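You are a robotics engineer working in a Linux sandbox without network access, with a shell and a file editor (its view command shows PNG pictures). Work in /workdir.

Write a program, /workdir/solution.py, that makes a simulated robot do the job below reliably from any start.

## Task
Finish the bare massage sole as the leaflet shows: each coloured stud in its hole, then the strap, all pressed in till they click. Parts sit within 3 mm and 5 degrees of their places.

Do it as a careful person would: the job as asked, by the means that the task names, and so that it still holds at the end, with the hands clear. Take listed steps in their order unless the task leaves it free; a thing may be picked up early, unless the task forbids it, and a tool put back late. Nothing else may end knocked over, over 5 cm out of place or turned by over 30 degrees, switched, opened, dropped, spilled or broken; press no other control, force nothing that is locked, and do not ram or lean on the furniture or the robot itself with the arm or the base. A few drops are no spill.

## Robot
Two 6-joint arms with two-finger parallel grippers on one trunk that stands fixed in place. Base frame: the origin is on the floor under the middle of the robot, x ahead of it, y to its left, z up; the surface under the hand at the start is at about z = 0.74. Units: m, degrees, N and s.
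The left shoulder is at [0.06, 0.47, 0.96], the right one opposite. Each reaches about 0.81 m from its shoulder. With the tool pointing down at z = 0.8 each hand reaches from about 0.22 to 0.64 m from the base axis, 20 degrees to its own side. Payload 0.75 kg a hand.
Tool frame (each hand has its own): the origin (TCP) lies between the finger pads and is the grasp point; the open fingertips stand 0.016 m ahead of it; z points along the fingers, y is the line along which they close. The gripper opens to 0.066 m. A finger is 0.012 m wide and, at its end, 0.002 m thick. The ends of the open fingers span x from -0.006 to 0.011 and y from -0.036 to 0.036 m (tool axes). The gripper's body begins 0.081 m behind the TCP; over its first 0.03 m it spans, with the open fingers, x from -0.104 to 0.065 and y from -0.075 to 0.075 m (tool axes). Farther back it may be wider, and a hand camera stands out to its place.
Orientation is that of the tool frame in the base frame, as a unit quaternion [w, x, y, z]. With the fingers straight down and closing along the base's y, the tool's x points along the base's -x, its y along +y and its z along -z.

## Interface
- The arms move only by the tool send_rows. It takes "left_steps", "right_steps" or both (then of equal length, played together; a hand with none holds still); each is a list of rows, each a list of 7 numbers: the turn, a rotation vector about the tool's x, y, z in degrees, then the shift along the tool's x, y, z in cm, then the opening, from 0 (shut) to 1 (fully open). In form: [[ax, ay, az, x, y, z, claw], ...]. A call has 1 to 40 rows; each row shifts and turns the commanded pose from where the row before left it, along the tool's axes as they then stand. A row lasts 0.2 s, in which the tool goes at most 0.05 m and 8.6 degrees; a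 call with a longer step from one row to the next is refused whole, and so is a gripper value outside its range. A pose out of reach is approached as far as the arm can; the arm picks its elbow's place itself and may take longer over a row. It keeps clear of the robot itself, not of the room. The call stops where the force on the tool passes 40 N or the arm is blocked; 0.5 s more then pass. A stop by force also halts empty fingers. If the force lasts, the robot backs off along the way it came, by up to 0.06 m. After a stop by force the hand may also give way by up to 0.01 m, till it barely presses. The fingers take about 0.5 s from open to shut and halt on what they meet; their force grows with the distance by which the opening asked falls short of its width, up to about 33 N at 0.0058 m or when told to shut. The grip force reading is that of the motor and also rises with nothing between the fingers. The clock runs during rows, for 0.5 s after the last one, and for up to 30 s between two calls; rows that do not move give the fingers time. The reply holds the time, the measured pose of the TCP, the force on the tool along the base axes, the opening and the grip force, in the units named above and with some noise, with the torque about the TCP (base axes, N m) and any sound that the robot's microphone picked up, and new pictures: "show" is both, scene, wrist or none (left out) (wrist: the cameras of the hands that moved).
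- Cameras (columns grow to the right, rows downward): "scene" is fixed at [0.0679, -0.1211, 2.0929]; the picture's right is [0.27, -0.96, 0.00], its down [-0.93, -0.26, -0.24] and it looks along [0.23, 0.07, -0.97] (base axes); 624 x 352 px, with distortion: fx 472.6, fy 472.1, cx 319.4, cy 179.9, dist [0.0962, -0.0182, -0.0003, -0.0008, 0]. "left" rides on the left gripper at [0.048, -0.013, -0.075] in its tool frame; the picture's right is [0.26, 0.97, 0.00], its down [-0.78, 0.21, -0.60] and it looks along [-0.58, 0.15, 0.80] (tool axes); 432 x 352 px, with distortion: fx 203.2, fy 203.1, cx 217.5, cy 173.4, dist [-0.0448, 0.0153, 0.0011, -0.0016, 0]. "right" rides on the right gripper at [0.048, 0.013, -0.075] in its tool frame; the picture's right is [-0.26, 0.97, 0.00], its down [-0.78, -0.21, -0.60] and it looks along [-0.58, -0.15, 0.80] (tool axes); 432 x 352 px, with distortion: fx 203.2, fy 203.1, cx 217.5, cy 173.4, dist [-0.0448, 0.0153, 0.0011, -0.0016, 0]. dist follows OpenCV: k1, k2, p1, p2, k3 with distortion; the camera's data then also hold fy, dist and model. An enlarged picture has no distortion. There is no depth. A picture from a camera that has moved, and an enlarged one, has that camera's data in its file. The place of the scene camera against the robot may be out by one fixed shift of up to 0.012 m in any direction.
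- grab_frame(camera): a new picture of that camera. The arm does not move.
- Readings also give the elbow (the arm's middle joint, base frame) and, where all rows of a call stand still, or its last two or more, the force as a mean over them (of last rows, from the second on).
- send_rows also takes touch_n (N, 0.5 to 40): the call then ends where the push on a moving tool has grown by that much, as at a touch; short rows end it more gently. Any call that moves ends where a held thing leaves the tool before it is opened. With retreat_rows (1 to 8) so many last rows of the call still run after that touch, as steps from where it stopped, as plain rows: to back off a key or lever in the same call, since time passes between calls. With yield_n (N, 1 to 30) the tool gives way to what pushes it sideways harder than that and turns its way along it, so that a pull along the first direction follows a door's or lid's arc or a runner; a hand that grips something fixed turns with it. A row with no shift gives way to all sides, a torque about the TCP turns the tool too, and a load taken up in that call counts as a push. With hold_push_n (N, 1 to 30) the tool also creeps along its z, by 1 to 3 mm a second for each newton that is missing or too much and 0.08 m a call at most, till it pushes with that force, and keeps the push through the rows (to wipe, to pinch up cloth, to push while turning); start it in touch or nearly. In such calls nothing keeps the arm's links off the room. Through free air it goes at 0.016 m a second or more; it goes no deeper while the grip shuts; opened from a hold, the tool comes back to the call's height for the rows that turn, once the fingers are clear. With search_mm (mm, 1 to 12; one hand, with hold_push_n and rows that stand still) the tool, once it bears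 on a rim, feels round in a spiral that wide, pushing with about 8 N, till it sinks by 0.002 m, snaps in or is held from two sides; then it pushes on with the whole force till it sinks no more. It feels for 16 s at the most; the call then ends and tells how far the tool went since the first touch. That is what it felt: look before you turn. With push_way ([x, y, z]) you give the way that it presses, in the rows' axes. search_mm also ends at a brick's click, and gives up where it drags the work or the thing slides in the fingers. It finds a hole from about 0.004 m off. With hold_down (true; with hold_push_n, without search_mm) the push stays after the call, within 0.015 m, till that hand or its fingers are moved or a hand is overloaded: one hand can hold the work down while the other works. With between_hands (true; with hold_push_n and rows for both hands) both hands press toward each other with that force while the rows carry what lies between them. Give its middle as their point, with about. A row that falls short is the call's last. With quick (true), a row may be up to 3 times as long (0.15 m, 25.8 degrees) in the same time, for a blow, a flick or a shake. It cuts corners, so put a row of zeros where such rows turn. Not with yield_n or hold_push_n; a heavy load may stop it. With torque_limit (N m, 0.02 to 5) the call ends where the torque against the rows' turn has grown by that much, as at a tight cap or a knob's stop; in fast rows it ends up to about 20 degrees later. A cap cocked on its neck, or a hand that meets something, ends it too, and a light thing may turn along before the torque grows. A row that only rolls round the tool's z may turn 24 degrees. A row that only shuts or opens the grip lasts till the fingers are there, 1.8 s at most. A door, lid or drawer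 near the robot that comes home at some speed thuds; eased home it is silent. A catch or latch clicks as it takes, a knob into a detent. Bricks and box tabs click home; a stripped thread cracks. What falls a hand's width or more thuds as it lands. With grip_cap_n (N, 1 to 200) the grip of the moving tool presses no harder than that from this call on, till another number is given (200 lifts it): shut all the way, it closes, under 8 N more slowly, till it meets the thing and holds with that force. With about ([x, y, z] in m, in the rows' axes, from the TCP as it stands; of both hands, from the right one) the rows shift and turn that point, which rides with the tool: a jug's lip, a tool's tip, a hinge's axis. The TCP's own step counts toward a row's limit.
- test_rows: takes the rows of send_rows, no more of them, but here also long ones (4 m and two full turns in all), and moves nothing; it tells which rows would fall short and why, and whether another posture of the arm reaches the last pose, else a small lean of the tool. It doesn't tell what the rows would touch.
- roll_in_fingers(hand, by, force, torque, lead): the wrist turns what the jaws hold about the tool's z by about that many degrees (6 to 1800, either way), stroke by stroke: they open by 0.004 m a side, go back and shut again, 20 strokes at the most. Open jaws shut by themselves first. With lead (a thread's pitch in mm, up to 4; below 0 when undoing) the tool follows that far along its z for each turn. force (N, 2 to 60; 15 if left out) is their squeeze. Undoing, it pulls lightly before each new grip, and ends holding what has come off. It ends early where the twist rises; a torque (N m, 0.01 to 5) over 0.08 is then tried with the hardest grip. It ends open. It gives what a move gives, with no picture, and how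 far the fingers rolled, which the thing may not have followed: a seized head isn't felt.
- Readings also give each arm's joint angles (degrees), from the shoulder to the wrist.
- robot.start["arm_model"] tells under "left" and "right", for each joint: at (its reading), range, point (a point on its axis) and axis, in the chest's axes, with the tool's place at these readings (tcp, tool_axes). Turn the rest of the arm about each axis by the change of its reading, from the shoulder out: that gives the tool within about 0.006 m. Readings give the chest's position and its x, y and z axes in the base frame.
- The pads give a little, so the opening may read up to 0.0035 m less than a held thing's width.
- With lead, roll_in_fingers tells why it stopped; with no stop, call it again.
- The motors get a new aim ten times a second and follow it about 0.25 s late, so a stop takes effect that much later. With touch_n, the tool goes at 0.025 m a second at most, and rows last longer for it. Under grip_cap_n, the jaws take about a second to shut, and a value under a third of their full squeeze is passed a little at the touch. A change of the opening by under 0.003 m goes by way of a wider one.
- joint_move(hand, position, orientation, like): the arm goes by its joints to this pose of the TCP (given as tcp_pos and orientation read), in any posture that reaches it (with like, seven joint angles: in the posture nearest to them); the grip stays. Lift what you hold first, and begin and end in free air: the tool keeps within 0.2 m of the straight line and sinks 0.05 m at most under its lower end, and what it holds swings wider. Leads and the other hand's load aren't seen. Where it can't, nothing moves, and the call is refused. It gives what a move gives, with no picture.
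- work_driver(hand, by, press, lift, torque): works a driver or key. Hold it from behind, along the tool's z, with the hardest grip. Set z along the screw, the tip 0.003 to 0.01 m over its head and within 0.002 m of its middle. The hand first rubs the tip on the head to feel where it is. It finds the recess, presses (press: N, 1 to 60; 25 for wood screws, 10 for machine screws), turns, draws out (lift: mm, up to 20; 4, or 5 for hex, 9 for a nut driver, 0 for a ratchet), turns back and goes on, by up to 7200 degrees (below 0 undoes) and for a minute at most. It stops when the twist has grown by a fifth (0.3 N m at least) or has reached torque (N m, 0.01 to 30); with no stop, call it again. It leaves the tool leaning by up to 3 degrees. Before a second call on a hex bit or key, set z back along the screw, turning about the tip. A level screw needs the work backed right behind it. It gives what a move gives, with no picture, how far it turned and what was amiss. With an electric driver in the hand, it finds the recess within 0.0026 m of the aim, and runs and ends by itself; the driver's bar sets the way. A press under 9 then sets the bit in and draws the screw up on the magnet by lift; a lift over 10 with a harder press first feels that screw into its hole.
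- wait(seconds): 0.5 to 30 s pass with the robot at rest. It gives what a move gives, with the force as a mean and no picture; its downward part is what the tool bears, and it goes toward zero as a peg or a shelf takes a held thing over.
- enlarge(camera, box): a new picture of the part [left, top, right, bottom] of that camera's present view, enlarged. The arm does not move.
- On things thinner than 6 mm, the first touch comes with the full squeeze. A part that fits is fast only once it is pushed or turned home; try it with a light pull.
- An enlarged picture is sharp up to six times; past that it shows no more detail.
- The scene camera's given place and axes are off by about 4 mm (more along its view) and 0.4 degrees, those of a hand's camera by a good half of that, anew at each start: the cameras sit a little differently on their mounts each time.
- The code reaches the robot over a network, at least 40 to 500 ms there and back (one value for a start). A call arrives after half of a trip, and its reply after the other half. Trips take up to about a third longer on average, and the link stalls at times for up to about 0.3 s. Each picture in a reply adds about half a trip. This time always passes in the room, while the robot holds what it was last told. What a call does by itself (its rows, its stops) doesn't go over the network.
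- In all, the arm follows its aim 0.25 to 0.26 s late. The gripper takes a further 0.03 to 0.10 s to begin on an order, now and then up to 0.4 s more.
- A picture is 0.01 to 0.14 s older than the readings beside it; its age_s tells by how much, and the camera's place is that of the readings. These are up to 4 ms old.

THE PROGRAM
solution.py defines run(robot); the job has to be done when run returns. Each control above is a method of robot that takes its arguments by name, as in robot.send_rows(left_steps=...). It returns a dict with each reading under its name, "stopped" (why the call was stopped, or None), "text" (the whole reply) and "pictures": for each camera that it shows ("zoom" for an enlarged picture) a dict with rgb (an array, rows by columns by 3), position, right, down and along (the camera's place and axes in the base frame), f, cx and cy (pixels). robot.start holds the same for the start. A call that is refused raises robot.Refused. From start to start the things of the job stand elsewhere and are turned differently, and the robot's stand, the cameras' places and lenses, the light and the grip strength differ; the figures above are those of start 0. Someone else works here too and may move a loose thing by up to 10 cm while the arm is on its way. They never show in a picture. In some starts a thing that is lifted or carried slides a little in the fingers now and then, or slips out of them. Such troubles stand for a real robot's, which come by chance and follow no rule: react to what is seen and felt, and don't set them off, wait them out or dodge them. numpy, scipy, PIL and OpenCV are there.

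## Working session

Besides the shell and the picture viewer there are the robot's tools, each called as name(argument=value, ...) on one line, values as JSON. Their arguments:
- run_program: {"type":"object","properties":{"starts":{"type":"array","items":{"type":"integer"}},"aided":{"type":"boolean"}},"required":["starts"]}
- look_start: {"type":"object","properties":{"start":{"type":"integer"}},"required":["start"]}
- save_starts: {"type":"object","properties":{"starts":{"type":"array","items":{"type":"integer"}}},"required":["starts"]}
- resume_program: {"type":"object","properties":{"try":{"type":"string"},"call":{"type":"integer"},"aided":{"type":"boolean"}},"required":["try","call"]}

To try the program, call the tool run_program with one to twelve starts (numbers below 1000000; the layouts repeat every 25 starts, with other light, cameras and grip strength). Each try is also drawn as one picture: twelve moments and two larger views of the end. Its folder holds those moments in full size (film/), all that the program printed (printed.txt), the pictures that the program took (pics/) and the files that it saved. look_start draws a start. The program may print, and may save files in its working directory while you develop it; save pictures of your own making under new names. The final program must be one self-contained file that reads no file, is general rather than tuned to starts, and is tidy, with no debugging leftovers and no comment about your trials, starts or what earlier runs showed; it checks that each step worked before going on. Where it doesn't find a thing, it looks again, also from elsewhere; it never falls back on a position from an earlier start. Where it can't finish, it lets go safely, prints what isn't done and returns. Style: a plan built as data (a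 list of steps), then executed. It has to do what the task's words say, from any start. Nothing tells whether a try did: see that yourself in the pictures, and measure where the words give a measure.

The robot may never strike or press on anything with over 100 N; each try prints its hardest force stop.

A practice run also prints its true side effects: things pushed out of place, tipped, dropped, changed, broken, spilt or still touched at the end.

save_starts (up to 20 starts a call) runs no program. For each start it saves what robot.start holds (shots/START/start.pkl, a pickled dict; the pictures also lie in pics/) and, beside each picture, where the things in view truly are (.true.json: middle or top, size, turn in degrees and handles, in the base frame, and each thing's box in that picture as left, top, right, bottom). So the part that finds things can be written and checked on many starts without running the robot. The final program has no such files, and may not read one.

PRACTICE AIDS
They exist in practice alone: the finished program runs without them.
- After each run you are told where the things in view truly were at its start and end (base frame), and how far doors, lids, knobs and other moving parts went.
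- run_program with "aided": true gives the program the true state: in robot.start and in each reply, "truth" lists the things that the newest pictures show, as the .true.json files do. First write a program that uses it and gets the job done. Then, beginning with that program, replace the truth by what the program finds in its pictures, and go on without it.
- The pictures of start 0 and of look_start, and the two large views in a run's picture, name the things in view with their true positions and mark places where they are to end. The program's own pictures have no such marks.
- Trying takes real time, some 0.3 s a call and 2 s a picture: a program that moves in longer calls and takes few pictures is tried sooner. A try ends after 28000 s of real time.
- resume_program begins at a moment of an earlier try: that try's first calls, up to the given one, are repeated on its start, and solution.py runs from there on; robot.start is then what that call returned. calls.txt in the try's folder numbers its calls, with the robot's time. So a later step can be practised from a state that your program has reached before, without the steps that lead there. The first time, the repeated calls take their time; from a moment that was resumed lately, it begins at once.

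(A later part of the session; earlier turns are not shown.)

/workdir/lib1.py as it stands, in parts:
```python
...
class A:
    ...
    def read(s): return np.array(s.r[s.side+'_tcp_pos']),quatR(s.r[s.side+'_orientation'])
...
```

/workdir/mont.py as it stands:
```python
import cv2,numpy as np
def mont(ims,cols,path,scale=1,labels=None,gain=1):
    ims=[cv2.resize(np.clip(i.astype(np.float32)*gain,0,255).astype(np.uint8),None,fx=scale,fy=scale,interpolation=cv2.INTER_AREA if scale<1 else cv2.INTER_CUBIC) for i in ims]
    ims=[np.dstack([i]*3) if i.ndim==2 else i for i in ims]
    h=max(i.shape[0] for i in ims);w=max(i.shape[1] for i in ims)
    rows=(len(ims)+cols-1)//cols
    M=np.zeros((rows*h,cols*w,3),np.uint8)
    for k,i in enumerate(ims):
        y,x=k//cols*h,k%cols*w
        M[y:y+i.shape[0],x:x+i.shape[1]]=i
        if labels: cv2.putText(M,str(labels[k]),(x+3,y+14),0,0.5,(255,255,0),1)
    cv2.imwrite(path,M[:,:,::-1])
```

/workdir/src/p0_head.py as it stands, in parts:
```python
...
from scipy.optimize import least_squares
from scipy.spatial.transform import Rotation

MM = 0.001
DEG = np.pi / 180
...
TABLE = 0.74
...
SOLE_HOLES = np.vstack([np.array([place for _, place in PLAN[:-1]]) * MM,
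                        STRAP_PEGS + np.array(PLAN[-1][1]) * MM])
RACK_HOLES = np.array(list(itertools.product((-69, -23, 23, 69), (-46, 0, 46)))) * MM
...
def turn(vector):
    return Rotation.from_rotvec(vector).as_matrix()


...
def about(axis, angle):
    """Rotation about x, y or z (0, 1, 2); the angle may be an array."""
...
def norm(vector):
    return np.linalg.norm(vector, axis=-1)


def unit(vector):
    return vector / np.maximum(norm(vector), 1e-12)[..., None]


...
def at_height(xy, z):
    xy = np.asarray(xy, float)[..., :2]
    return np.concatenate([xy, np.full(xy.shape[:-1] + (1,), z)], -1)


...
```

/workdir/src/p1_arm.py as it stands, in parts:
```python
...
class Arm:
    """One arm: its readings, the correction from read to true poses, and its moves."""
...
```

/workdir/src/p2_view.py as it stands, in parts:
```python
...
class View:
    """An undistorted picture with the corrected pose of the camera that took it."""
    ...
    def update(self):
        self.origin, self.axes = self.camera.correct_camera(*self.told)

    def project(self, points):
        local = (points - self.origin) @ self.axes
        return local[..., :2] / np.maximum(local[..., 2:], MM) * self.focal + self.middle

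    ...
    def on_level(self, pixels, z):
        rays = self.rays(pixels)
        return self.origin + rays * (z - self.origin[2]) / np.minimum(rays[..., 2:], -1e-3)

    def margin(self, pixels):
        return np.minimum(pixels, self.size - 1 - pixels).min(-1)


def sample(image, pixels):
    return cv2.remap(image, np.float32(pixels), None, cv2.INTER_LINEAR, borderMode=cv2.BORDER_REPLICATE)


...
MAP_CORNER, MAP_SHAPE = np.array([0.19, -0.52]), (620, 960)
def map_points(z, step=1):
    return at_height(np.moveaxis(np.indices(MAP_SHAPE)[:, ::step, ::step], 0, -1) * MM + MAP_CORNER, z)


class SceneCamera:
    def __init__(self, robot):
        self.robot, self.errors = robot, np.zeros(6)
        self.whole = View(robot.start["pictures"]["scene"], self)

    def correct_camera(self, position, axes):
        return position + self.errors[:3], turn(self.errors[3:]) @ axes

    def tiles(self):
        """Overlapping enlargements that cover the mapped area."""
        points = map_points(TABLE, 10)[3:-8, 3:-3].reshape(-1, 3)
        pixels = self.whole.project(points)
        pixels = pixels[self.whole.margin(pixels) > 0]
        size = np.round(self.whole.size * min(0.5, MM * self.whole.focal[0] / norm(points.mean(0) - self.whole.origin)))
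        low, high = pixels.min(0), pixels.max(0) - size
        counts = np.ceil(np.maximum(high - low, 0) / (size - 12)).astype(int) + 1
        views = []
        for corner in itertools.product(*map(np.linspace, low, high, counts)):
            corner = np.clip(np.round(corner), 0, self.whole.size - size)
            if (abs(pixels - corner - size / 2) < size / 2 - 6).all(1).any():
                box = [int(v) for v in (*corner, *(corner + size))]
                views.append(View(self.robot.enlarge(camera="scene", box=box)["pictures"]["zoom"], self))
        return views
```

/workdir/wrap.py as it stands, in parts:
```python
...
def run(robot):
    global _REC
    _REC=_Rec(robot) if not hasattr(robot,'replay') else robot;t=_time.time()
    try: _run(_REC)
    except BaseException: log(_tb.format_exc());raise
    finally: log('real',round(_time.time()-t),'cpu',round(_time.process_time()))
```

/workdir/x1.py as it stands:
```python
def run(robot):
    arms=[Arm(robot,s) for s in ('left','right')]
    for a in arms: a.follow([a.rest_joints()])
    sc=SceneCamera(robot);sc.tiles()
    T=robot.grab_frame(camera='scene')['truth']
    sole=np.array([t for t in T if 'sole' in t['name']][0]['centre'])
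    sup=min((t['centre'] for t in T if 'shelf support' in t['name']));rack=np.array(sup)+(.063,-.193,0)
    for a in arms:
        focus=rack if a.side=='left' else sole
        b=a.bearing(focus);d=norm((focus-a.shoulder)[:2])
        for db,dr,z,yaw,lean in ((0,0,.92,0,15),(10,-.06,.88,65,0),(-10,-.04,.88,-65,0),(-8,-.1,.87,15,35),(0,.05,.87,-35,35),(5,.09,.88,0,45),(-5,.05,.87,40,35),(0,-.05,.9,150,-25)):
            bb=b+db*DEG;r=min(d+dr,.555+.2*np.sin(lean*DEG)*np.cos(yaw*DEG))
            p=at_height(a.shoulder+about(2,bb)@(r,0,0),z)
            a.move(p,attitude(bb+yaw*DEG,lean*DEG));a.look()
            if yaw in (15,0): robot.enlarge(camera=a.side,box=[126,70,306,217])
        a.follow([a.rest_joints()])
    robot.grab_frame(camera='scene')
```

run_program(starts=[9,13,25,22,17,11], aided=true)

```text
start 9: the program ran to its end; ended at 93 s after 48 calls; force stops 0; side effects: none; picture: runs/023_start9/film.png
truly, at the start (base frame, m): bare massage sole middle [0.465, -0.243, 0.752], turned -89.0 degrees; red stud middle [0.271, -0.061, 0.752], turned 1.0 degrees; green stud middle [0.515, -0.159, 0.752], turned 91.0 degrees; white stud middle [0.433, 0.048, 0.752], turned -1.0 degrees; yellow stud middle [0.468, -0.173, 0.752], turned -171.0 degrees; red stud middle [0.269, -0.159, 0.752], turned 67.0 degrees; green stud middle [0.561, -0.15, 0.752], turned -178.0 degrees; yellow stud middle [0.332, 0.009, 0.752], turned -156.0 degrees; red stud middle [0.502, 0.044, 0.752], turned -150.0 degrees; green stud middle [0.34, 0.052, 0.752], turned 90.0 degrees; white stud middle [0.274, -0.227, 0.752], turned 149.0 degrees; yellow stud middle [0.273, -0.1, 0.752], turned -173.0 degrees; yellow stud middle [0.57, 0.029, 0.752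], turned 80.0 degrees; slipper strap middle [0.575, -0.059, 0.772], turned -104.0 degrees; finished massage slipper middle [0.46, -0.384, 0.78], turned -92.0 degrees; shelf support middle [0.342, 0.123, 0.746], turned 95.0 degrees
truly, at the end (base frame, m): bare massage sole middle [0.465, -0.243, 0.752], turned -89.0 degrees; red stud middle [0.271, -0.061, 0.752], turned 1.0 degrees; green stud middle [0.515, -0.159, 0.752], turned 91.0 degrees; white stud middle [0.433, 0.048, 0.752], turned -1.0 degrees; yellow stud middle [0.468, -0.173, 0.752], turned -171.0 degrees; red stud middle [0.269, -0.159, 0.752], turned 67.0 degrees; green stud middle [0.561, -0.15, 0.752], turned -178.0 degrees; yellow stud middle [0.332, 0.009, 0.752], turned -156.0 degrees; red stud middle [0.502, 0.044, 0.752], turned -150.0 degrees; green stud middle [0.34, 0.052, 0.752], turned 90.0 degrees; white stud middle [0.274, -0.227, 0.752], turned 149.0 degrees; yellow stud middle [0.273, -0.1, 0.752], turned -173.0 degrees; yellow stud middle [0.57, 0.029, 0.752], turned 80.0 degrees; slipper strap middle [0.575, -0.059, 0.772], turned -104.0 degrees; shelf support middle [0.342, 0.123, 0.746], turned 95.0 degrees; header post middle [0.412, 0.225, 0.747], turned -90.0 degrees

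start 13: the program ran to its end; ended at 76 s after 48 calls; force stops 0; side effects: none; picture: runs/023_start13/film.png
truly, at the start (base frame, m): bare massage sole middle [0.46, -0.136, 0.752], turned -90.0 degrees; red stud middle [0.314, 0.153, 0.752], turned 76.0 degrees; green stud middle [0.565, -0.046, 0.752], turned 117.0 degrees; white stud middle [0.501, 0.189, 0.752], turned 155.0 degrees; yellow stud middle [0.419, 0.134, 0.752], turned -126.0 degrees; red stud middle [0.604, -0.026, 0.752], turned 169.0 degrees; green stud middle [0.286, -0.095, 0.752], turned 111.0 degrees; yellow stud middle [0.278, 0.112, 0.752], turned -37.0 degrees; red stud middle [0.471, 0.133, 0.752], turned -164.0 degrees; green stud middle [0.356, 0.134, 0.752], turned 171.0 degrees; white stud middle [0.429, -0.051, 0.75], turned -9.0 degrees; yellow stud middle [0.524, -0.039, 0.752], turned -173.0 degrees; yellow stud middle [0.276, -0.003, 0.752], turned 148.0 degrees; slipper strap middle [0.568, 0.059, 0.772], turned 96.0 degrees; shelf support middle [0.342, 0.223, 0.746], turned 95.0 degrees; finished massage slipper middle [0.46, -0.284, 0.78], turned -92.0 degrees
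truly, at the end (base frame, m): bare massage sole middle [0.46, -0.136, 0.752], turned -90.0 degrees; red stud middle [0.314, 0.153, 0.752], turned 76.0 degrees; green stud middle [0.565, -0.046, 0.752], turned 117.0 degrees; white stud middle [0.501, 0.189, 0.752], turned 155.0 degrees; yellow stud middle [0.419, 0.134, 0.752], turned -126.0 degrees; red stud middle [0.604, -0.026, 0.752], turned 169.0 degrees; green stud middle [0.286, -0.095, 0.752], turned 111.0 degrees; yellow stud middle [0.278, 0.112, 0.752], turned -37.0 degrees; red stud middle [0.471, 0.133, 0.752], turned -164.0 degrees; green stud middle [0.356, 0.134, 0.752], turned 171.0 degrees; white stud middle [0.429, -0.051, 0.75], turned -9.0 degrees; yellow stud middle [0.524, -0.039, 0.752], turned -173.0 degrees; yellow stud middle [0.276, -0.003, 0.752], turned 148.0 degrees; slipper strap middle [0.568, 0.059, 0.772], turned 96.0 degrees; shelf support middle [0.342, 0.223, 0.746], turned 95.0 degrees; header post middle [0.412, 0.325, 0.747], turned -90.0 degrees

start 25: the program ran to its end; ended at 90 s after 48 calls; force stops 0; side effects: none; picture: runs/023_start25/film.png
truly, at the start (base frame, m): bare massage sole middle [0.46, -0.086, 0.752], turned -90.0 degrees; red stud middle [0.517, 0.185, 0.752], turned 165.0 degrees; green stud middle [0.347, 0.178, 0.752], turned 133.0 degrees; white stud middle [0.531, 0.229, 0.752], turned 55.0 degrees; yellow stud middle [0.29, 0.094, 0.752], turned 128.0 degrees; red stud middle [0.289, 0.199, 0.752], turned 137.0 degrees; green stud middle [0.562, -0.001, 0.752], turned -5.0 degrees; yellow stud middle [0.511, 0.106, 0.752], turned -27.0 degrees; red stud middle [0.279, -0.093, 0.752], turned 22.0 degrees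; green stud middle [0.276, -0.019, 0.752], turned -141.0 degrees; white stud middle [0.496, -0.016, 0.754], turned 143.0 degrees; yellow stud middle [0.421, 0.189, 0.752], turned 61.0 degrees; yellow stud middle [0.585, 0.172, 0.752], turned -76.0 degrees; slipper strap middle [0.562, 0.081, 0.772], turned -89.0 degrees; finished massage slipper middle [0.46, -0.234, 0.78], turned -92.0 degrees; shelf support middle [0.342, 0.273, 0.746], turned 95.0 degrees
truly, at the end (base frame, m): bare massage sole middle [0.46, -0.086, 0.752], turned -90.0 degrees; red stud middle [0.517, 0.185, 0.752], turned 165.0 degrees; green stud middle [0.347, 0.178, 0.752], turned 133.0 degrees; white stud middle [0.531, 0.229, 0.752], turned 55.0 degrees; yellow stud middle [0.29, 0.094, 0.752], turned 128.0 degrees; red stud middle [0.289, 0.199, 0.752], turned 137.0 degrees; green stud middle [0.562, -0.001, 0.752], turned -5.0 degrees; yellow stud middle [0.511, 0.106, 0.752], turned -27.0 degrees; red stud middle [0.279, -0.093, 0.752], turned 22.0 degrees; green stud middle [0.276, -0.019, 0.752], turned -141.0 degrees; white stud middle [0.496, -0.016, 0.754], turned 143.0 degrees; yellow stud middle [0.421, 0.189, 0.752], turned 61.0 degrees; yellow stud middle [0.585, 0.172, 0.752], turned -76.0 degrees; slipper strap middle [0.562, 0.081, 0.772], turned -89.0 degrees; shelf support middle [0.342, 0.273, 0.746], turned 95.0 degrees

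start 22: the program ran to its end; ended at 79 s after 50 calls; force stops 0; side effects: none; picture: runs/023_start22/film.png
truly, at the start (base frame, m): bare massage sole middle [0.494, -0.241, 0.752], turned -89.0 degrees; red stud middle [0.6, 0.003, 0.752], turned 2.0 degrees; green stud middle [0.437, 0.011, 0.752], turned -82.0 degrees; white stud middle [0.319, 0.037, 0.752], turned -128.0 degrees; yellow stud middle [0.335, -0.057, 0.752], turned 90.0 degrees; red stud middle [0.413, -0.177, 0.752], turned -4.0 degrees; green stud middle [0.458, -0.149, 0.752], turned 155.0 degrees; yellow stud middle [0.32, -0.009, 0.752], turned 85.0 degrees; red stud middle [0.444, 0.051, 0.752], turned -87.0 degrees; green stud middle [0.506, 0.034, 0.752], turned 55.0 degrees; white stud middle [0.599, 0.064, 0.752], turned -88.0 degrees; yellow stud middle [0.529, -0.172, 0.752], turned 16.0 degrees; yellow stud middle [0.337, -0.115, 0.752], turned -103.0 degrees; slipper strap middle [0.63, -0.077, 0.772], turned 144.0 degrees; shelf support middle [0.392, 0.123, 0.746], turned 95.0 degrees; shelf support middle [0.488, 0.123, 0.746], turned 86.0 degrees
truly, at the end (base frame, m): bare massage sole middle [0.494, -0.241, 0.752], turned -89.0 degrees; red stud middle [0.6, 0.003, 0.752], turned 2.0 degrees; green stud middle [0.437, 0.011, 0.752], turned -82.0 degrees; white stud middle [0.319, 0.037, 0.752], turned -128.0 degrees; yellow stud middle [0.335, -0.057, 0.752], turned 90.0 degrees; red stud middle [0.413, -0.177, 0.752], turned -4.0 degrees; green stud middle [0.458, -0.149, 0.752], turned 155.0 degrees; yellow stud middle [0.32, -0.009, 0.752], turned 85.0 degrees; red stud middle [0.444, 0.051, 0.752], turned -87.0 degrees; green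 stud middle [0.506, 0.034, 0.752], turned 55.0 degrees; white stud middle [0.599, 0.064, 0.752], turned -88.0 degrees; yellow stud middle [0.529, -0.172, 0.752], turned 16.0 degrees; yellow stud middle [0.337, -0.115, 0.752], turned -103.0 degrees; slipper strap middle [0.63, -0.077, 0.772], turned 144.0 degrees; shelf support middle [0.392, 0.123, 0.746], turned 95.0 degrees

start 17: the program ran to its end; ended at 95 s after 48 calls; force stops 0; side effects: none; picture: runs/023_start17/film.png
truly, at the start (base frame, m): bare massage sole middle [0.556, -0.183, 0.752], turned -89.0 degrees; red stud middle [0.351, 0.048, 0.752], turned 25.0 degrees; green stud middle [0.572, -0.048, 0.752], turned 19.0 degrees; white stud middle [0.57, 0.123, 0.752], turned -61.0 degrees; yellow stud middle [0.625, -0.061, 0.752], turned 84.0 degrees; red stud middle [0.327, 0.098, 0.752], turned -101.0 degrees; green stud middle [0.327, -0.005, 0.752], turned -50.0 degrees; yellow stud middle [0.393, 0.065, 0.752], turned 55.0 degrees; red stud middle [0.387, -0.019, 0.756], turned -44.0 degrees; green stud middle [0.577, 0.064, 0.752], turned -142.0 degrees; white stud middle [0.48, 0.062, 0.75], turned -142.0 degrees; yellow stud middle [0.344, -0.126, 0.752], turned -144.0 degrees; yellow stud middle [0.434, 0.091, 0.752], turned -126.0 degrees; slipper strap middle [0.658, 0.026, 0.772], turned -106.0 degrees; finished massage slipper middle [0.51, -0.334, 0.78], turned -92.0 degrees; shelf support middle [0.392, 0.173, 0.746], turned 95.0 degrees
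truly, at the end (base frame, m): bare massage sole middle [0.556, -0.183, 0.752], turned -89.0 degrees; red stud middle [0.351, 0.048, 0.752], turned 25.0 degrees; green stud middle [0.572, -0.048, 0.752], turned 19.0 degrees; white stud middle [0.57, 0.123, 0.752], turned -61.0 degrees; yellow stud middle [0.625, -0.061, 0.752], turned 84.0 degrees; red stud middle [0.327, 0.098, 0.752], turned -101.0 degrees; green stud middle [0.327, -0.005, 0.752], turned -50.0 degrees; yellow stud middle [0.393, 0.065, 0.752], turned 55.0 degrees; red stud middle [0.387, -0.019, 0.756], turned -44.0 degrees; green stud middle [0.577, 0.064, 0.752], turned -142.0 degrees; white stud middle [0.48, 0.062, 0.75], turned -142.0 degrees; yellow stud middle [0.344, -0.126, 0.752], turned -144.0 degrees; yellow stud middle [0.434, 0.091, 0.752], turned -126.0 degrees; slipper strap middle [0.658, 0.026, 0.772], turned -106.0 degrees; shelf support middle [0.392, 0.173, 0.746], turned 95.0 degrees

start 11: the program ran to its end; ended at 71 s after 50 calls; force stops 0; side effects: none; picture: runs/023_start11/film.png
truly, at the start (base frame, m): bare massage sole middle [0.42, -0.037, 0.752], turned -91.0 degrees; red stud middle [0.524, 0.245, 0.752], turned -170.0 degrees; green stud middle [0.508, 0.161, 0.752], turned 4.0 degrees; white stud middle [0.269, 0.164, 0.752], turned 137.0 degrees; yellow stud middle [0.368, 0.05, 0.752], turned 75.0 degrees; red stud middle [0.503, 0.294, 0.752], turned -36.0 degrees; green stud middle [0.569, 0.224, 0.752], turned -150.0 degrees; yellow stud middle [0.509, 0.08, 0.752], turned 8.0 degrees; red stud middle [0.426, 0.029, 0.752], turned -137.0 degrees; green stud middle [0.287, 0.245, 0.752], turned -90.0 degrees; white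 stud middle [0.373, 0.244, 0.752], turned -170.0 degrees; yellow stud middle [0.527, 0.113, 0.752], turned -3.0 degrees; yellow stud middle [0.28, 0.056, 0.752], turned -87.0 degrees; slipper strap middle [0.584, 0.116, 0.772], turned -88.0 degrees; shelf support middle [0.342, 0.323, 0.746], turned 95.0 degrees; shelf support middle [0.438, 0.323, 0.746], turned 86.0 degrees
truly, at the end (base frame, m): bare massage sole middle [0.42, -0.037, 0.752], turned -91.0 degrees; red stud middle [0.524, 0.245, 0.752], turned -170.0 degrees; green stud middle [0.508, 0.161, 0.752], turned 4.0 degrees; white stud middle [0.269, 0.164, 0.752], turned 137.0 degrees; yellow stud middle [0.368, 0.05, 0.752], turned 75.0 degrees; red stud middle [0.503, 0.294, 0.752], turned -36.0 degrees; green stud middle [0.569, 0.224, 0.752], turned -150.0 degrees; yellow stud middle [0.509, 0.08, 0.752], turned 8.0 degrees; red stud middle [0.426, 0.029, 0.752], turned -137.0 degrees; green stud middle [0.287, 0.245, 0.752], turned -90.0 degrees; white stud middle [0.373, 0.244, 0.752], turned -170.0 degrees; yellow stud middle [0.527, 0.113, 0.752], turned -3.0 degrees; yellow stud middle [0.28, 0.056, 0.752], turned -87.0 degrees; slipper strap middle [0.584, 0.116, 0.772], turned -88.0 degrees; shelf support middle [0.342, 0.323, 0.746], turned 95.0 degrees
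```

```bash
cd /workdir; tail -n 5 runs/023*/log.txt | cut -c1-250
```

```text
==> runs/023_start11/log.txt <==
[<function Robot.__getattr__.<locals>.call at 0x7efe7ce83c40>] real 68 cpu 1

==> runs/023_start13/log.txt <==
[<function Robot.__getattr__.<locals>.call at 0x7f3787f6fc40>] real 72 cpu 1

==> runs/023_start17/log.txt <==
[<function Robot.__getattr__.<locals>.call at 0x7f8a259abc40>] real 75 cpu 1

==> runs/023_start22/log.txt <==
[<function Robot.__getattr__.<locals>.call at 0x7f4f1c103c40>] real 73 cpu 1

==> runs/023_start25/log.txt <==
[<function Robot.__getattr__.<locals>.call at 0x7f3d9de03c40>] real 80 cpu 1

==> runs/023_start9/log.txt <==
[<function Robot.__getattr__.<locals>.call at 0x7f20fceafc40>] real 73 cpu 1
```

```bash
cd /workdir && sed -i "s/if not hasattr(robot,'replay') else robot/if type(robot).__name__!='Replay' else robot/" wrap.py
cat > dv.py <<'EOF'
import pickle,glob,sys,time
exec(''.join(open(f).read() for f in sorted(glob.glob('/workdir/src/p*.py'))))
from mont import mont
np.set_printoptions(suppress=True,precision=1,linewidth=220)
def log(*a): print(*a)
def dec(r):
    r=dict(r);r['pictures']={k:dict(p,rgb=cv2.imdecode(p['rgb'],1)) for k,p in r['pictures'].items()};return r
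def load(d):
    f=open(f'/workdir/runs/{d}/rec.pkl' if '/' not in d else d+'/rec.pkl','rb');o=[]
    while True:
        try:o.append(pickle.load(f))
        except Exception:return o
class FR:
    def __init__(s,r): s.start=dec(r)
def pic(c): return list(dec(c[2])['pictures'].values())[0]
EOF
ls runs/023_start9
```

```text
calls.txt
film
film.png
log.txt
pics
printed.txt
solution.py
```

```bash
cd /workdir && ls runs/023_start9/pics | grep -v json | tr '\n' ' '; cat runs/023_start9/pics/$(ls runs/023_start9/pics | grep zoom.json | head -1)
```

```text
000_left.png 000_right.png 000_scene.png 004_zoom.png 005_zoom.png 006_zoom.png 007_zoom.png 008_scene.png 010_left.png 011_zoom.png 014_left.png 017_left.png 019_left.png 020_zoom.png 023_left.png 026_left.png 027_zoom.png 029_left.png 032_left.png 036_right.png 038_zoom.png 040_right.png 043_right.png 045_right.png 047_zoom.png 049_right.png 052_right.png 053_zoom.png 055_right.png 058_right.png 060_scene.png {"position": [0.2607, 0.5616, 1.306], "right": [-0.9561, -0.2929, 0.0], "down": [-0.1495, 0.4879, -0.86], "along": [0.2519, -0.8223, -0.5103], "f": 915.3, "cx": 446.3, "cy": 67.7, "age_s": 0.071}
```

```bash
cd /workdir && cat >> dv.py <<'EOF'
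import json
def pics(d):
    o=[]
    for f in sorted(glob.glob(f'/workdir/runs/{d}/pics/*.png')):
        p={k:np.array(v) if isinstance(v,list) else v for k,v in json.load(open(f[:-3]+'json')).items()};p['rgb']=cv2.imread(f)[...,::-1].copy();o.append((f.split('_')[-1][:-4],p))
    return o
def d23(n):
    P=pics(f'023_start{n}');rb=FR.__new__(FR);rb.start=pickle.load(open(f'/workdir/shots/{n}/start.pkl','rb'))
    sc=SceneCamera(rb);arms={s:Arm(rb,s) for s in ('left','right')};T=[];W=[];Z=[];cur=sc
    for k,p in P[3:]:
        if k in arms: cur=arms[k];W.append(View(p,cur))
        elif k=='zoom': (T if cur is sc else Z).append(View(p,cur))
    return rb,sc,arms,T,W,Z
EOF
cat > b2.py <<'EOF'
from dv import *
def mosaic(views,z):
    P=map_points(z);tot=0;wt=1e-6
    for v in views:
        px=v.project(P);w=np.clip(v.margin(px),0,10)[...,None];tot=tot+w*sample(v.rgb,px);wt=wt+w
    return tot/wt
o=[]
for n in (9,13,25,22,17,11):
    rb,sc,arms,T,W,Z=d23(n);o.append(mosaic(T,.757)[::-1,::-1])
mont(o,2,'v/a.png',gain=1.5,scale=.72)
mont([v.rgb for v in W],4,'v/b.png',gain=1.5,scale=.75)
EOF
python3 b2.py
```

```text
(no output)
```

View /workdir/v/a.png

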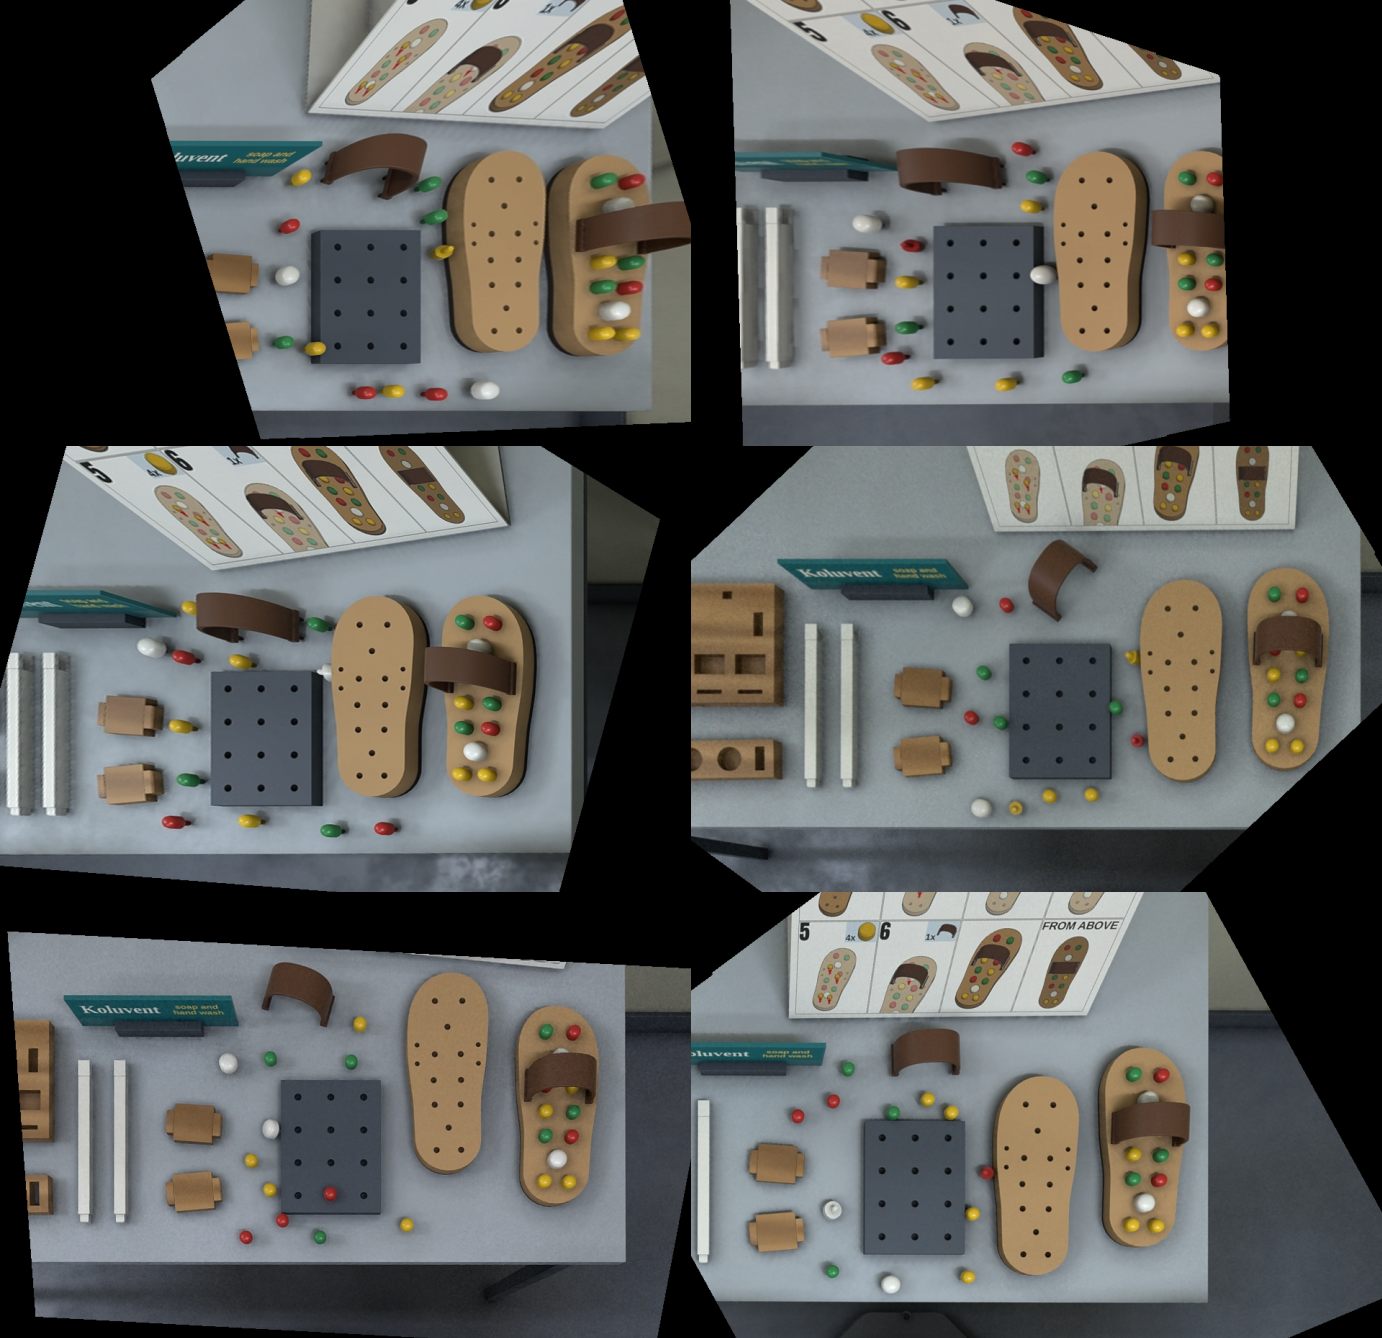

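View /workdir/v/b.png

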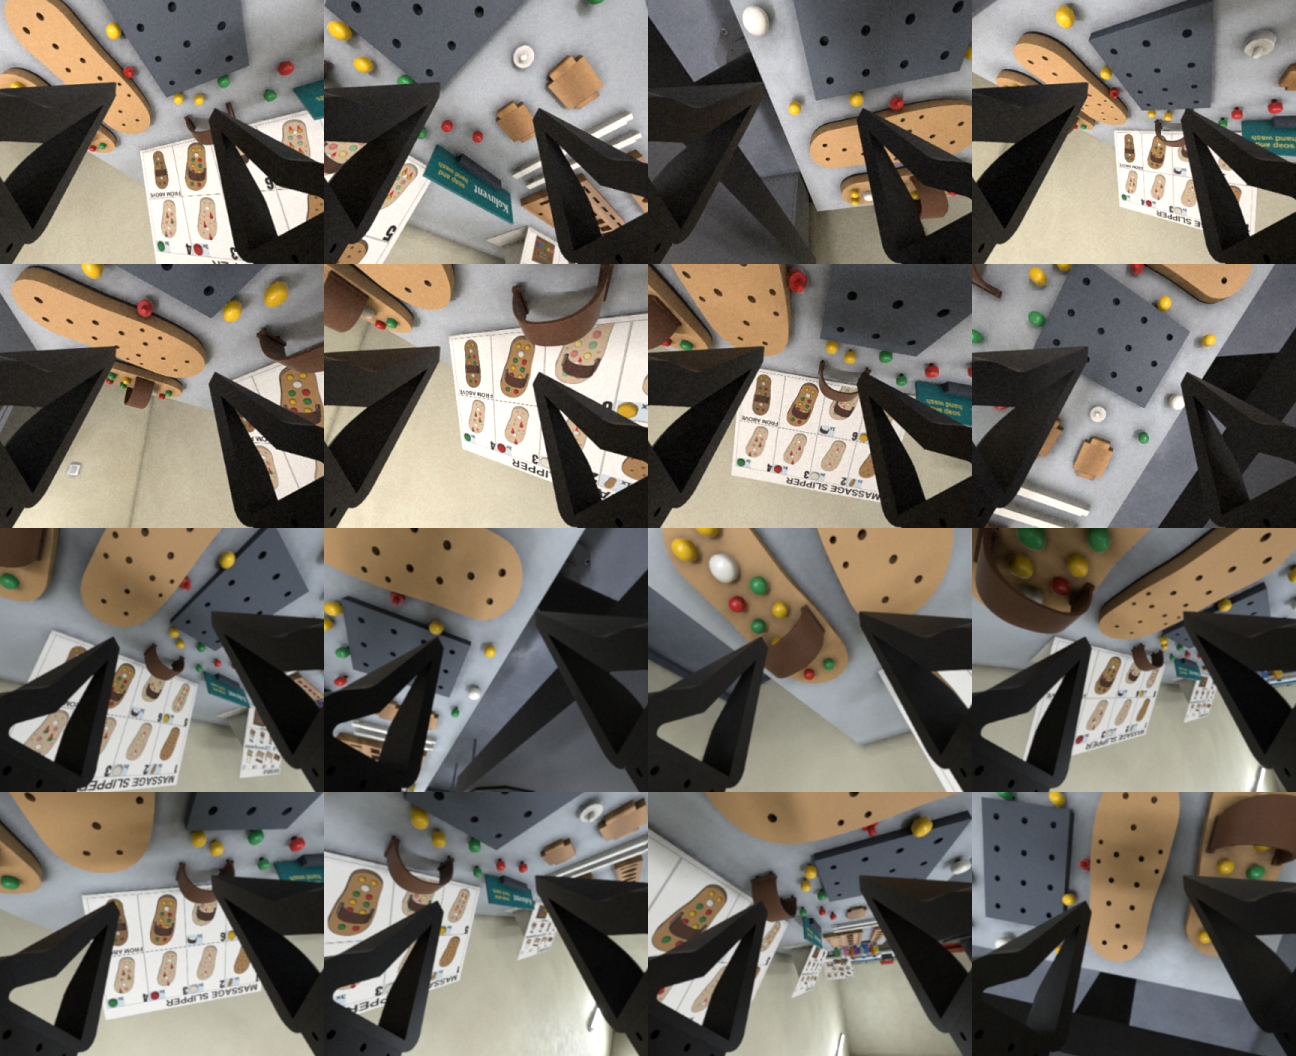

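```bash
cd /workdir && python3 - <<'EOF'
s=open('src/p2_view.py').read()
s=s.replace('''class SceneCamera:''','''class Overhead(View):
    """Pictures from one standpoint redrawn as seen straight down, a pixel to each map cell at height z."""

    def __init__(self, views, z):
        points, total, weight = map_points(z), 0, 0
        for view in views:
            pixels = view.project(points)
            share = np.float32(np.clip(view.margin(pixels), 0, 10))[..., None]
            total, weight = total + share * sample(view.rgb, pixels), weight + share
        self.rgb, self.covered = total / np.maximum(weight, 1e-3), weight[..., 0] > 0
        self.origin, self.axes = views[0].origin, np.array([[0, 1, 0], [1, 0, 0], [0, 0, -1.0]])
        self.focal = np.full(2, (self.origin[2] - z) / MM)
        self.middle = (self.origin[:2] - MAP_CORNER)[::-1] / MM
        self.size = np.array(MAP_SHAPE[::-1])


class SceneCamera:''')
open('src/p2_view.py','w').write(s)
EOF
cat > src/p3_holes.py <<'EOF'
# ---------------------------------------------------------------- holes and calibration

def disc(diameter):
    return cv2.getStructuringElement(cv2.MORPH_ELLIPSE, (int(diameter) | 1,) * 2)


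def find_holes(views, z):
    """Middles of the small dark round spots on an even ground, taken to lie at height z."""
    top = Overhead(views, z)
    grey = cv2.GaussianBlur(top.rgb.mean(2), (0, 0), 0.7)
    rim = np.uint8(abs(norm(np.moveaxis(np.indices((17, 17)) - 8, 0, -1)) - 7.2) < 0.6)
    core, darkest, lightest = cv2.dilate(grey, disc(3)), cv2.erode(grey, rim), cv2.dilate(grey, rim)
    spots = (core < 0.75 * darkest) & (darkest > 0.62 * lightest)
    offsets = np.moveaxis(np.indices((15, 15)) - 7.0, 0, -1)
    inner, outer = norm(offsets) < 6.5, abs(norm(offsets) - 7.5) < 0.8
    found = []
    for middle in cv2.connectedComponentsWithStats(np.uint8(spots))[3][1:]:
        for _ in range(2):
            patch = sample(grey, middle + offsets)
            ground = np.median(patch[outer])
            depth = (ground - patch) / max(ground - np.median(patch[norm(offsets) < 2.5]), 1e-3)
            weight = np.clip(depth - 0.25, 1e-6, 0.4) * inner
            middle = middle + np.tensordot(weight, offsets) / weight.sum()
        point = top.on_level(middle, z)
        steep = unit(top.origin - point)[2] > 0.3
        if steep and 16 < weight.sum() / 0.4 < 95 and all(norm(point - other) > 6 * MM for other in found):
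            found.append(point)
    return np.array(found).reshape(-1, 3)


class Plate:
    """A flat thing that is known by its pattern of holes: the sole or the rack."""

    def __init__(self, pattern, outline, top):
        self.pattern, self.outline, self.top = pattern, outline, top
        self.place = None

    def points(self, local, place=None):
        x, y, yaw = self.place if place is None else place
        return at_height(local, 0.0) @ about(2, yaw).T + (x, y, self.top)

    def holes(self, place=None):
        return self.points(self.pattern, place)

    def search(self, found, least):
        """Set the place at which most holes of the pattern meet found ones, if so many do."""
        best = 0, None
        for yaw in sorted(np.arange(-180, 180, 1.5) * DEG, key=abs) if len(found) else ():
            shifts = (found[:, None] - self.holes((0, 0, yaw)))[..., :2].reshape(-1, 2)
            votes = cKDTree(shifts).query_ball_point(shifts, 3.5 * MM, return_length=True)
            if votes.max() > best[0]:
                best = votes.max(), np.r_[shifts[votes.argmax()], yaw]
        if best[0] < least:
            return False
        gap, nearest = cKDTree(found).query(self.holes(best[1]))
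        self.place = least_squares(lambda place: (self.holes(place) - found[nearest])[gap < 6 * MM, :2].ravel() / MM,
                                   best[1], loss="soft_l1").x
        return True


def slopes(function, x, step=1e-5):
    return np.stack([(function(x + d) - function(x - d)) / (2 * step) for d in np.eye(len(x)) * step], -1)


def pair_up(expected, jacobian, covariance, found, noise):
    """The largest set of (expected, found) pairs that one change of the unknowns explains."""
    def misfits(change, spread):
        gaps = found - (expected + jacobian @ change)[:, None]
        sure = np.linalg.inv(jacobian @ spread @ jacobian.transpose(0, 2, 1) + noise ** 2 * np.eye(2))
        return gaps, sure, np.einsum("nmi,nij,nmj->nm", gaps, sure, gaps)

    best = 0, []
    for i, j in np.argwhere(misfits(np.zeros(len(covariance)), covariance)[2] < 12):
        change, spread, pairs, score = np.zeros(len(covariance)), covariance, [], 0
        gaps, sure, misfit = misfits(change, spread)
        while misfit[i, j] < 12 and not (not pairs and (i, j) in best[1]):
            pairs.append((i, j))
            score += 12 - misfit[i, j]
            gain = spread @ jacobian[i].T @ sure[i]
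            change, spread = change + gain @ gaps[i, j], spread - gain @ jacobian[i] @ spread
            gaps, sure, misfit = misfits(change, spread)
            rows, columns = zip(*pairs)
            misfit[rows, :] = misfit[:, columns] = np.inf
            i, j = np.unravel_index(np.argmin(misfit - np.log(np.linalg.det(sure))[:, None] + 99 * (misfit > 12)), misfit.shape)
        if score > best[0]:
            best = score, pairs
    return np.array(best[1], int).reshape(-1, 2).T


ARM_DOUBT = np.r_[np.array([0.6, 0.8, 0.8, 2.5, 2.5, 2.5]) * DEG, np.array([5, 5, 4, 2, 2, 2]) * MM, [0.3 * DEG] * 2]
SCENE_DOUBT = np.r_[[10 * MM] * 3, [0.5 * DEG] * 3]
PLATE_DOUBT = np.array([20 * MM, 20 * MM, 2 * DEG])


class Calibration:
    """Makes arms and scene camera agree on where the holes of the sole and the rack are."""

    def __init__(self, plates):
        self.plates, self.sightings = plates, []

    def holes(self):
        return np.vstack([plate.holes() for plate in self.plates])

    def adjust(self, unknowns):
        """Fit (owner, attribute, expected value, doubt) entries to all sightings; gives their covariance."""
        prior, doubt = (np.concatenate([u[k] for u in unknowns]) for k in (2, 3))

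        def misfit(x):
            for (owner, name, _, size), part in zip(unknowns, np.split(x, np.cumsum([len(u[3]) for u in unknowns]))):
                setattr(owner, name, part)
            holes, parts = self.holes(), [(x - prior) / doubt]
            for view, numbers, pixels in self.sightings:
                view.update()
                gaps = (view.project(holes[numbers]) - pixels).ravel() / 0.5
                parts.append(gaps / (1 + gaps ** 2 / 4) ** 0.25)
            return np.concatenate(parts)

        fit = least_squares(misfit, np.concatenate([getattr(*u[:2]) for u in unknowns]), x_scale=doubt, max_nfev=8)
        misfit(fit.x)
        return np.linalg.inv(fit.jac.T @ fit.jac)

    def add(self, view, covariance):
        camera, holes, errors = view.camera, self.holes(), view.camera.errors
        found = view.project(find_holes([view], TABLE + 0.02))
        near = np.flatnonzero(view.margin(view.project(holes)) > -30)

        def expected(x):
            camera.errors = x
            view.update()
            return view.project(holes[near])

        if len(found) and len(near):
            jacobian = slopes(expected, errors)
            numbers, matches = pair_up(expected(errors), jacobian, covariance, found, 1.0)
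            if len(numbers) >= 5:
                self.sightings.append((view, near[numbers], found[matches]))
                return True
        return False

    def add_arm(self, arm, views):
        covariance, good = np.diag(ARM_DOUBT ** 2), 0
        for view in views:
            if self.add(view, covariance):
                covariance = 2 * self.adjust([(arm, "errors", np.zeros(14), ARM_DOUBT)]) + np.diag(ARM_DOUBT ** 2) / 50
                good += 1
        return good

    def finish(self, arms, scene, tiles):
        for tile in tiles:
            self.add(tile, np.diag(SCENE_DOUBT ** 2) / 4)
        self.adjust([(arm, "errors", np.zeros(14), ARM_DOUBT) for arm in arms]
                    + [(scene, "errors", np.zeros(6), SCENE_DOUBT)]
                    + [(plate, "place", plate.place, PLATE_DOUBT) for plate in self.plates])
        for tile in tiles:
            tile.update()


EOF
sed -i 's/^from scipy.spatial.transform/from scipy.spatial import ConvexHull, cKDTree\nfrom scipy.spatial.transform/' src/p0_head.py
cat > b3.py <<'EOF'
from dv import *
out={}
for n in (9,13,25,22,17,11):
    rb,sc,arms,T,W,Z=d23(n);t=time.time()
    sole,rack=Plate(SOLE_HOLES,None,.764),Plate(RACK_HOLES,None,float(sys.argv[1]))
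    for p in (sole,rack):
        f=find_holes(T,p.top);print(n,len(f),p.search(f,7),end=' ')
    C=Calibration([sole,rack])
    for a in arms.values(): print(C.add_arm(a,[v for v in W if v.camera is a][::-1][:1]+[v for v in W if v.camera is a][:-1]),end=' ')
    C.finish(list(arms.values()),sc,T)
    print(sole.place/[MM,MM,DEG],rack.place/[MM,MM,DEG],round(time.time()-t))
    print('   ',' '.join(f'{len(k)}:{np.sqrt(((v.project(C.holes()[k])-p)**2).mean()):.2f}' for v,k,p in C.sightings))
    for a in arms.values(): print('   ',a.errors[:6]/DEG,a.errors[6:12]/MM,a.errors[12:]/DEG)
    out[n]=(sole.place,rack.place,sc.errors,{k:a.errors for k,a in arms.items()})
pickle.dump(out,open('c23.pkl','wb'))
EOF
python3 b3.py .754
```

```text
9 28 True 9 29 True 7 6 [ 460.3 -245.1    1. ] [402.4 -71.8  -0.1] 7
    11:0.12 24:0.12 11:0.27 21:0.16 21:0.16 13:0.12 22:0.16 22:0.15 18:0.14 21:0.17 6:0.10 19:0.14 12:0.21 28:0.05 28:0.06 28:0.05 28:0.04
    [-0.3  0.3 -0.1  0.5 -0.7  1.8] [-1.5 -1.   0.9  7.5 -0.1 -3.9] [-0.1 -0.3]
    [ 0.1 -0.1  0.4 -0.8 -0.1 -3.2] [-0.  -1.6  1.   1.9 -0.6  1.7] [-0.2  0.1]
13 30 True 13 30 True 7 6 [ 459.6 -132.7    0.2] [405.8  32.2   0.2] 6
    11:0.12 20:0.19 14:0.18 18:0.12 16:0.16 8:0.21 17:0.14 21:0.15 19:0.10 17:0.15 6:0.09 19:0.16 13:0.13 28:0.07 28:0.05 28:0.05 28:0.06
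    [ 0.4 -0.  -0.  -0.7  0.4 -1.6] [ 0.6  2.6  0.3 -0.5 -2.1  1.7] [ 0.1 -0. ]
    [ 0.1  0.1  0.3  0.6 -1.8 -1.6] [-0.8 -0.6  1.5  0.8  2.3 -3.3] [-0.1 -0.1]
25 31 True 25 31 True 6 6 [458.2 -85.6  -0. ] [405.   79.2   0. ] 6
    10:0.11 20:0.15 12:0.11 14:0.10 17:0.13 17:0.17 22:0.14 18:0.13 17:0.11 6:0.23 18:0.12 12:0.11 28:0.03 18:0.07 27:0.05 18:0.03
    [ 0.3 -0.  -0.  -1.2 -0.8 -0.5] [-2.9  1.1  0.9 -1.6 -0.3  2.4] [0.1 0.2]
    [-0.7 -0.2  0.   2.3  0.9 -0.6] [ 3.8 -1.9 -0.8 -1.3  1.4  1.7] [-0.  -0.2]
22 34 True 22 33 True 7 6 [ 490.2 -239.3    0.9] [453.8 -69.   -0.2] 6
    11:0.10 22:0.09 11:0.15 19:0.11 20:0.12 12:0.13 19:0.14 20:0.13 17:0.16 20:0.13 6:0.26 19:0.17 12:0.13 16:0.09 14:0.06 25:0.06 24:0.07
    [-0.5  0.1 -0.3  0.9 -2.   2.6] [-8.   1.3 -0.2  4.4 -0.8 -1.8] [0.1 0.1]
    [-1.   0.1  0.   3.4  2.2 -1.1] [ 5.4 -2.8  1.  -1.8 -0.4  0.6] [ 0.1 -0.5]
17 28 True 17 29 True 7 5 [ 550.5 -185.6    0.2] [452.8 -22.7  -0.3] 5
    9:0.10 23:0.16 6:0.20 22:0.15 19:0.12 12:0.11 21:0.20 18:0.10 14:0.14 21:0.22 17:0.19 8:0.17 24:0.07 15:0.07 27:0.08 16:0.08
    [ 0.3  0.  -0.6 -1.6  0.1  2.4] [-2.7  0.9 -1.4 -0.  -0.3  2.1] [-0.1  0.1]
    [-0.6 -0.3  0.6  1.4  2.2  2.1] [ 6.1 -1.1 -0.8  0.6  0.   1.6] [ 0.1 -0.3]
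11 42 True 11 41 True 7 7 [420.8 -38.4  -0.8] [407.9 127.8  -0.1] 7
    12:0.19 17:0.14 5:0.16 15:0.22 21:0.22 16:0.21 15:0.21 27:0.09 17:0.13 17:0.15 5:0.12 17:0.11 7:0.28 11:0.17 7:0.06 27:0.07 7:0.03 28:0.05
    [ 0.   0.5 -0.5 -0.4 -0.7 -1.3] [ 1.  -0.9  0.6 -0.2 -1.  -1.1] [-0.1 -0.1]
    [ 0.4  0.2 -0.2 -2.1 -1.5 -0.9] [-3.6  0.1 -0.4  0.7  0.5 -2.1] [-0.1 -0.2]
```

```bash
cd /workdir && cat > b4.py <<'EOF'
from dv import *
C=pickle.load(open('c23.pkl','rb'));o=[];lab=[]
for n in (9,13,25,22,17,11):
    rb,sc,arms,T,W,Z=d23(n)
    for a in arms.values():
        zs=[v for v in Z if v.camera is a];im=np.clip(np.max([v.rgb for v in zs],0)*1.5,0,255).astype('u1');v=zs[0]
        for col,e in (((255,0,0),np.zeros(14)),((0,255,0),C[n][3][a.side])):
            v.origin=a.lens+e[9:12];v.axes=turn([*e[12:],0])@a.lens_axes
            for s in (-1,1):
                px=v.project(np.array([(-.006,s*.033,.016),(.006,s*.033,.016),(.006,s*.035,.016),(-.006,s*.035,.016)]));cv2.polylines(im,[np.int32(px+.5)],True,col)
        o.append(im[50:220]);lab.append(f'{n}{a.side}')
mont(o,3,'v/a.png',labels=lab)
EOF
python3 b4.py
```

```text
(no output)
```

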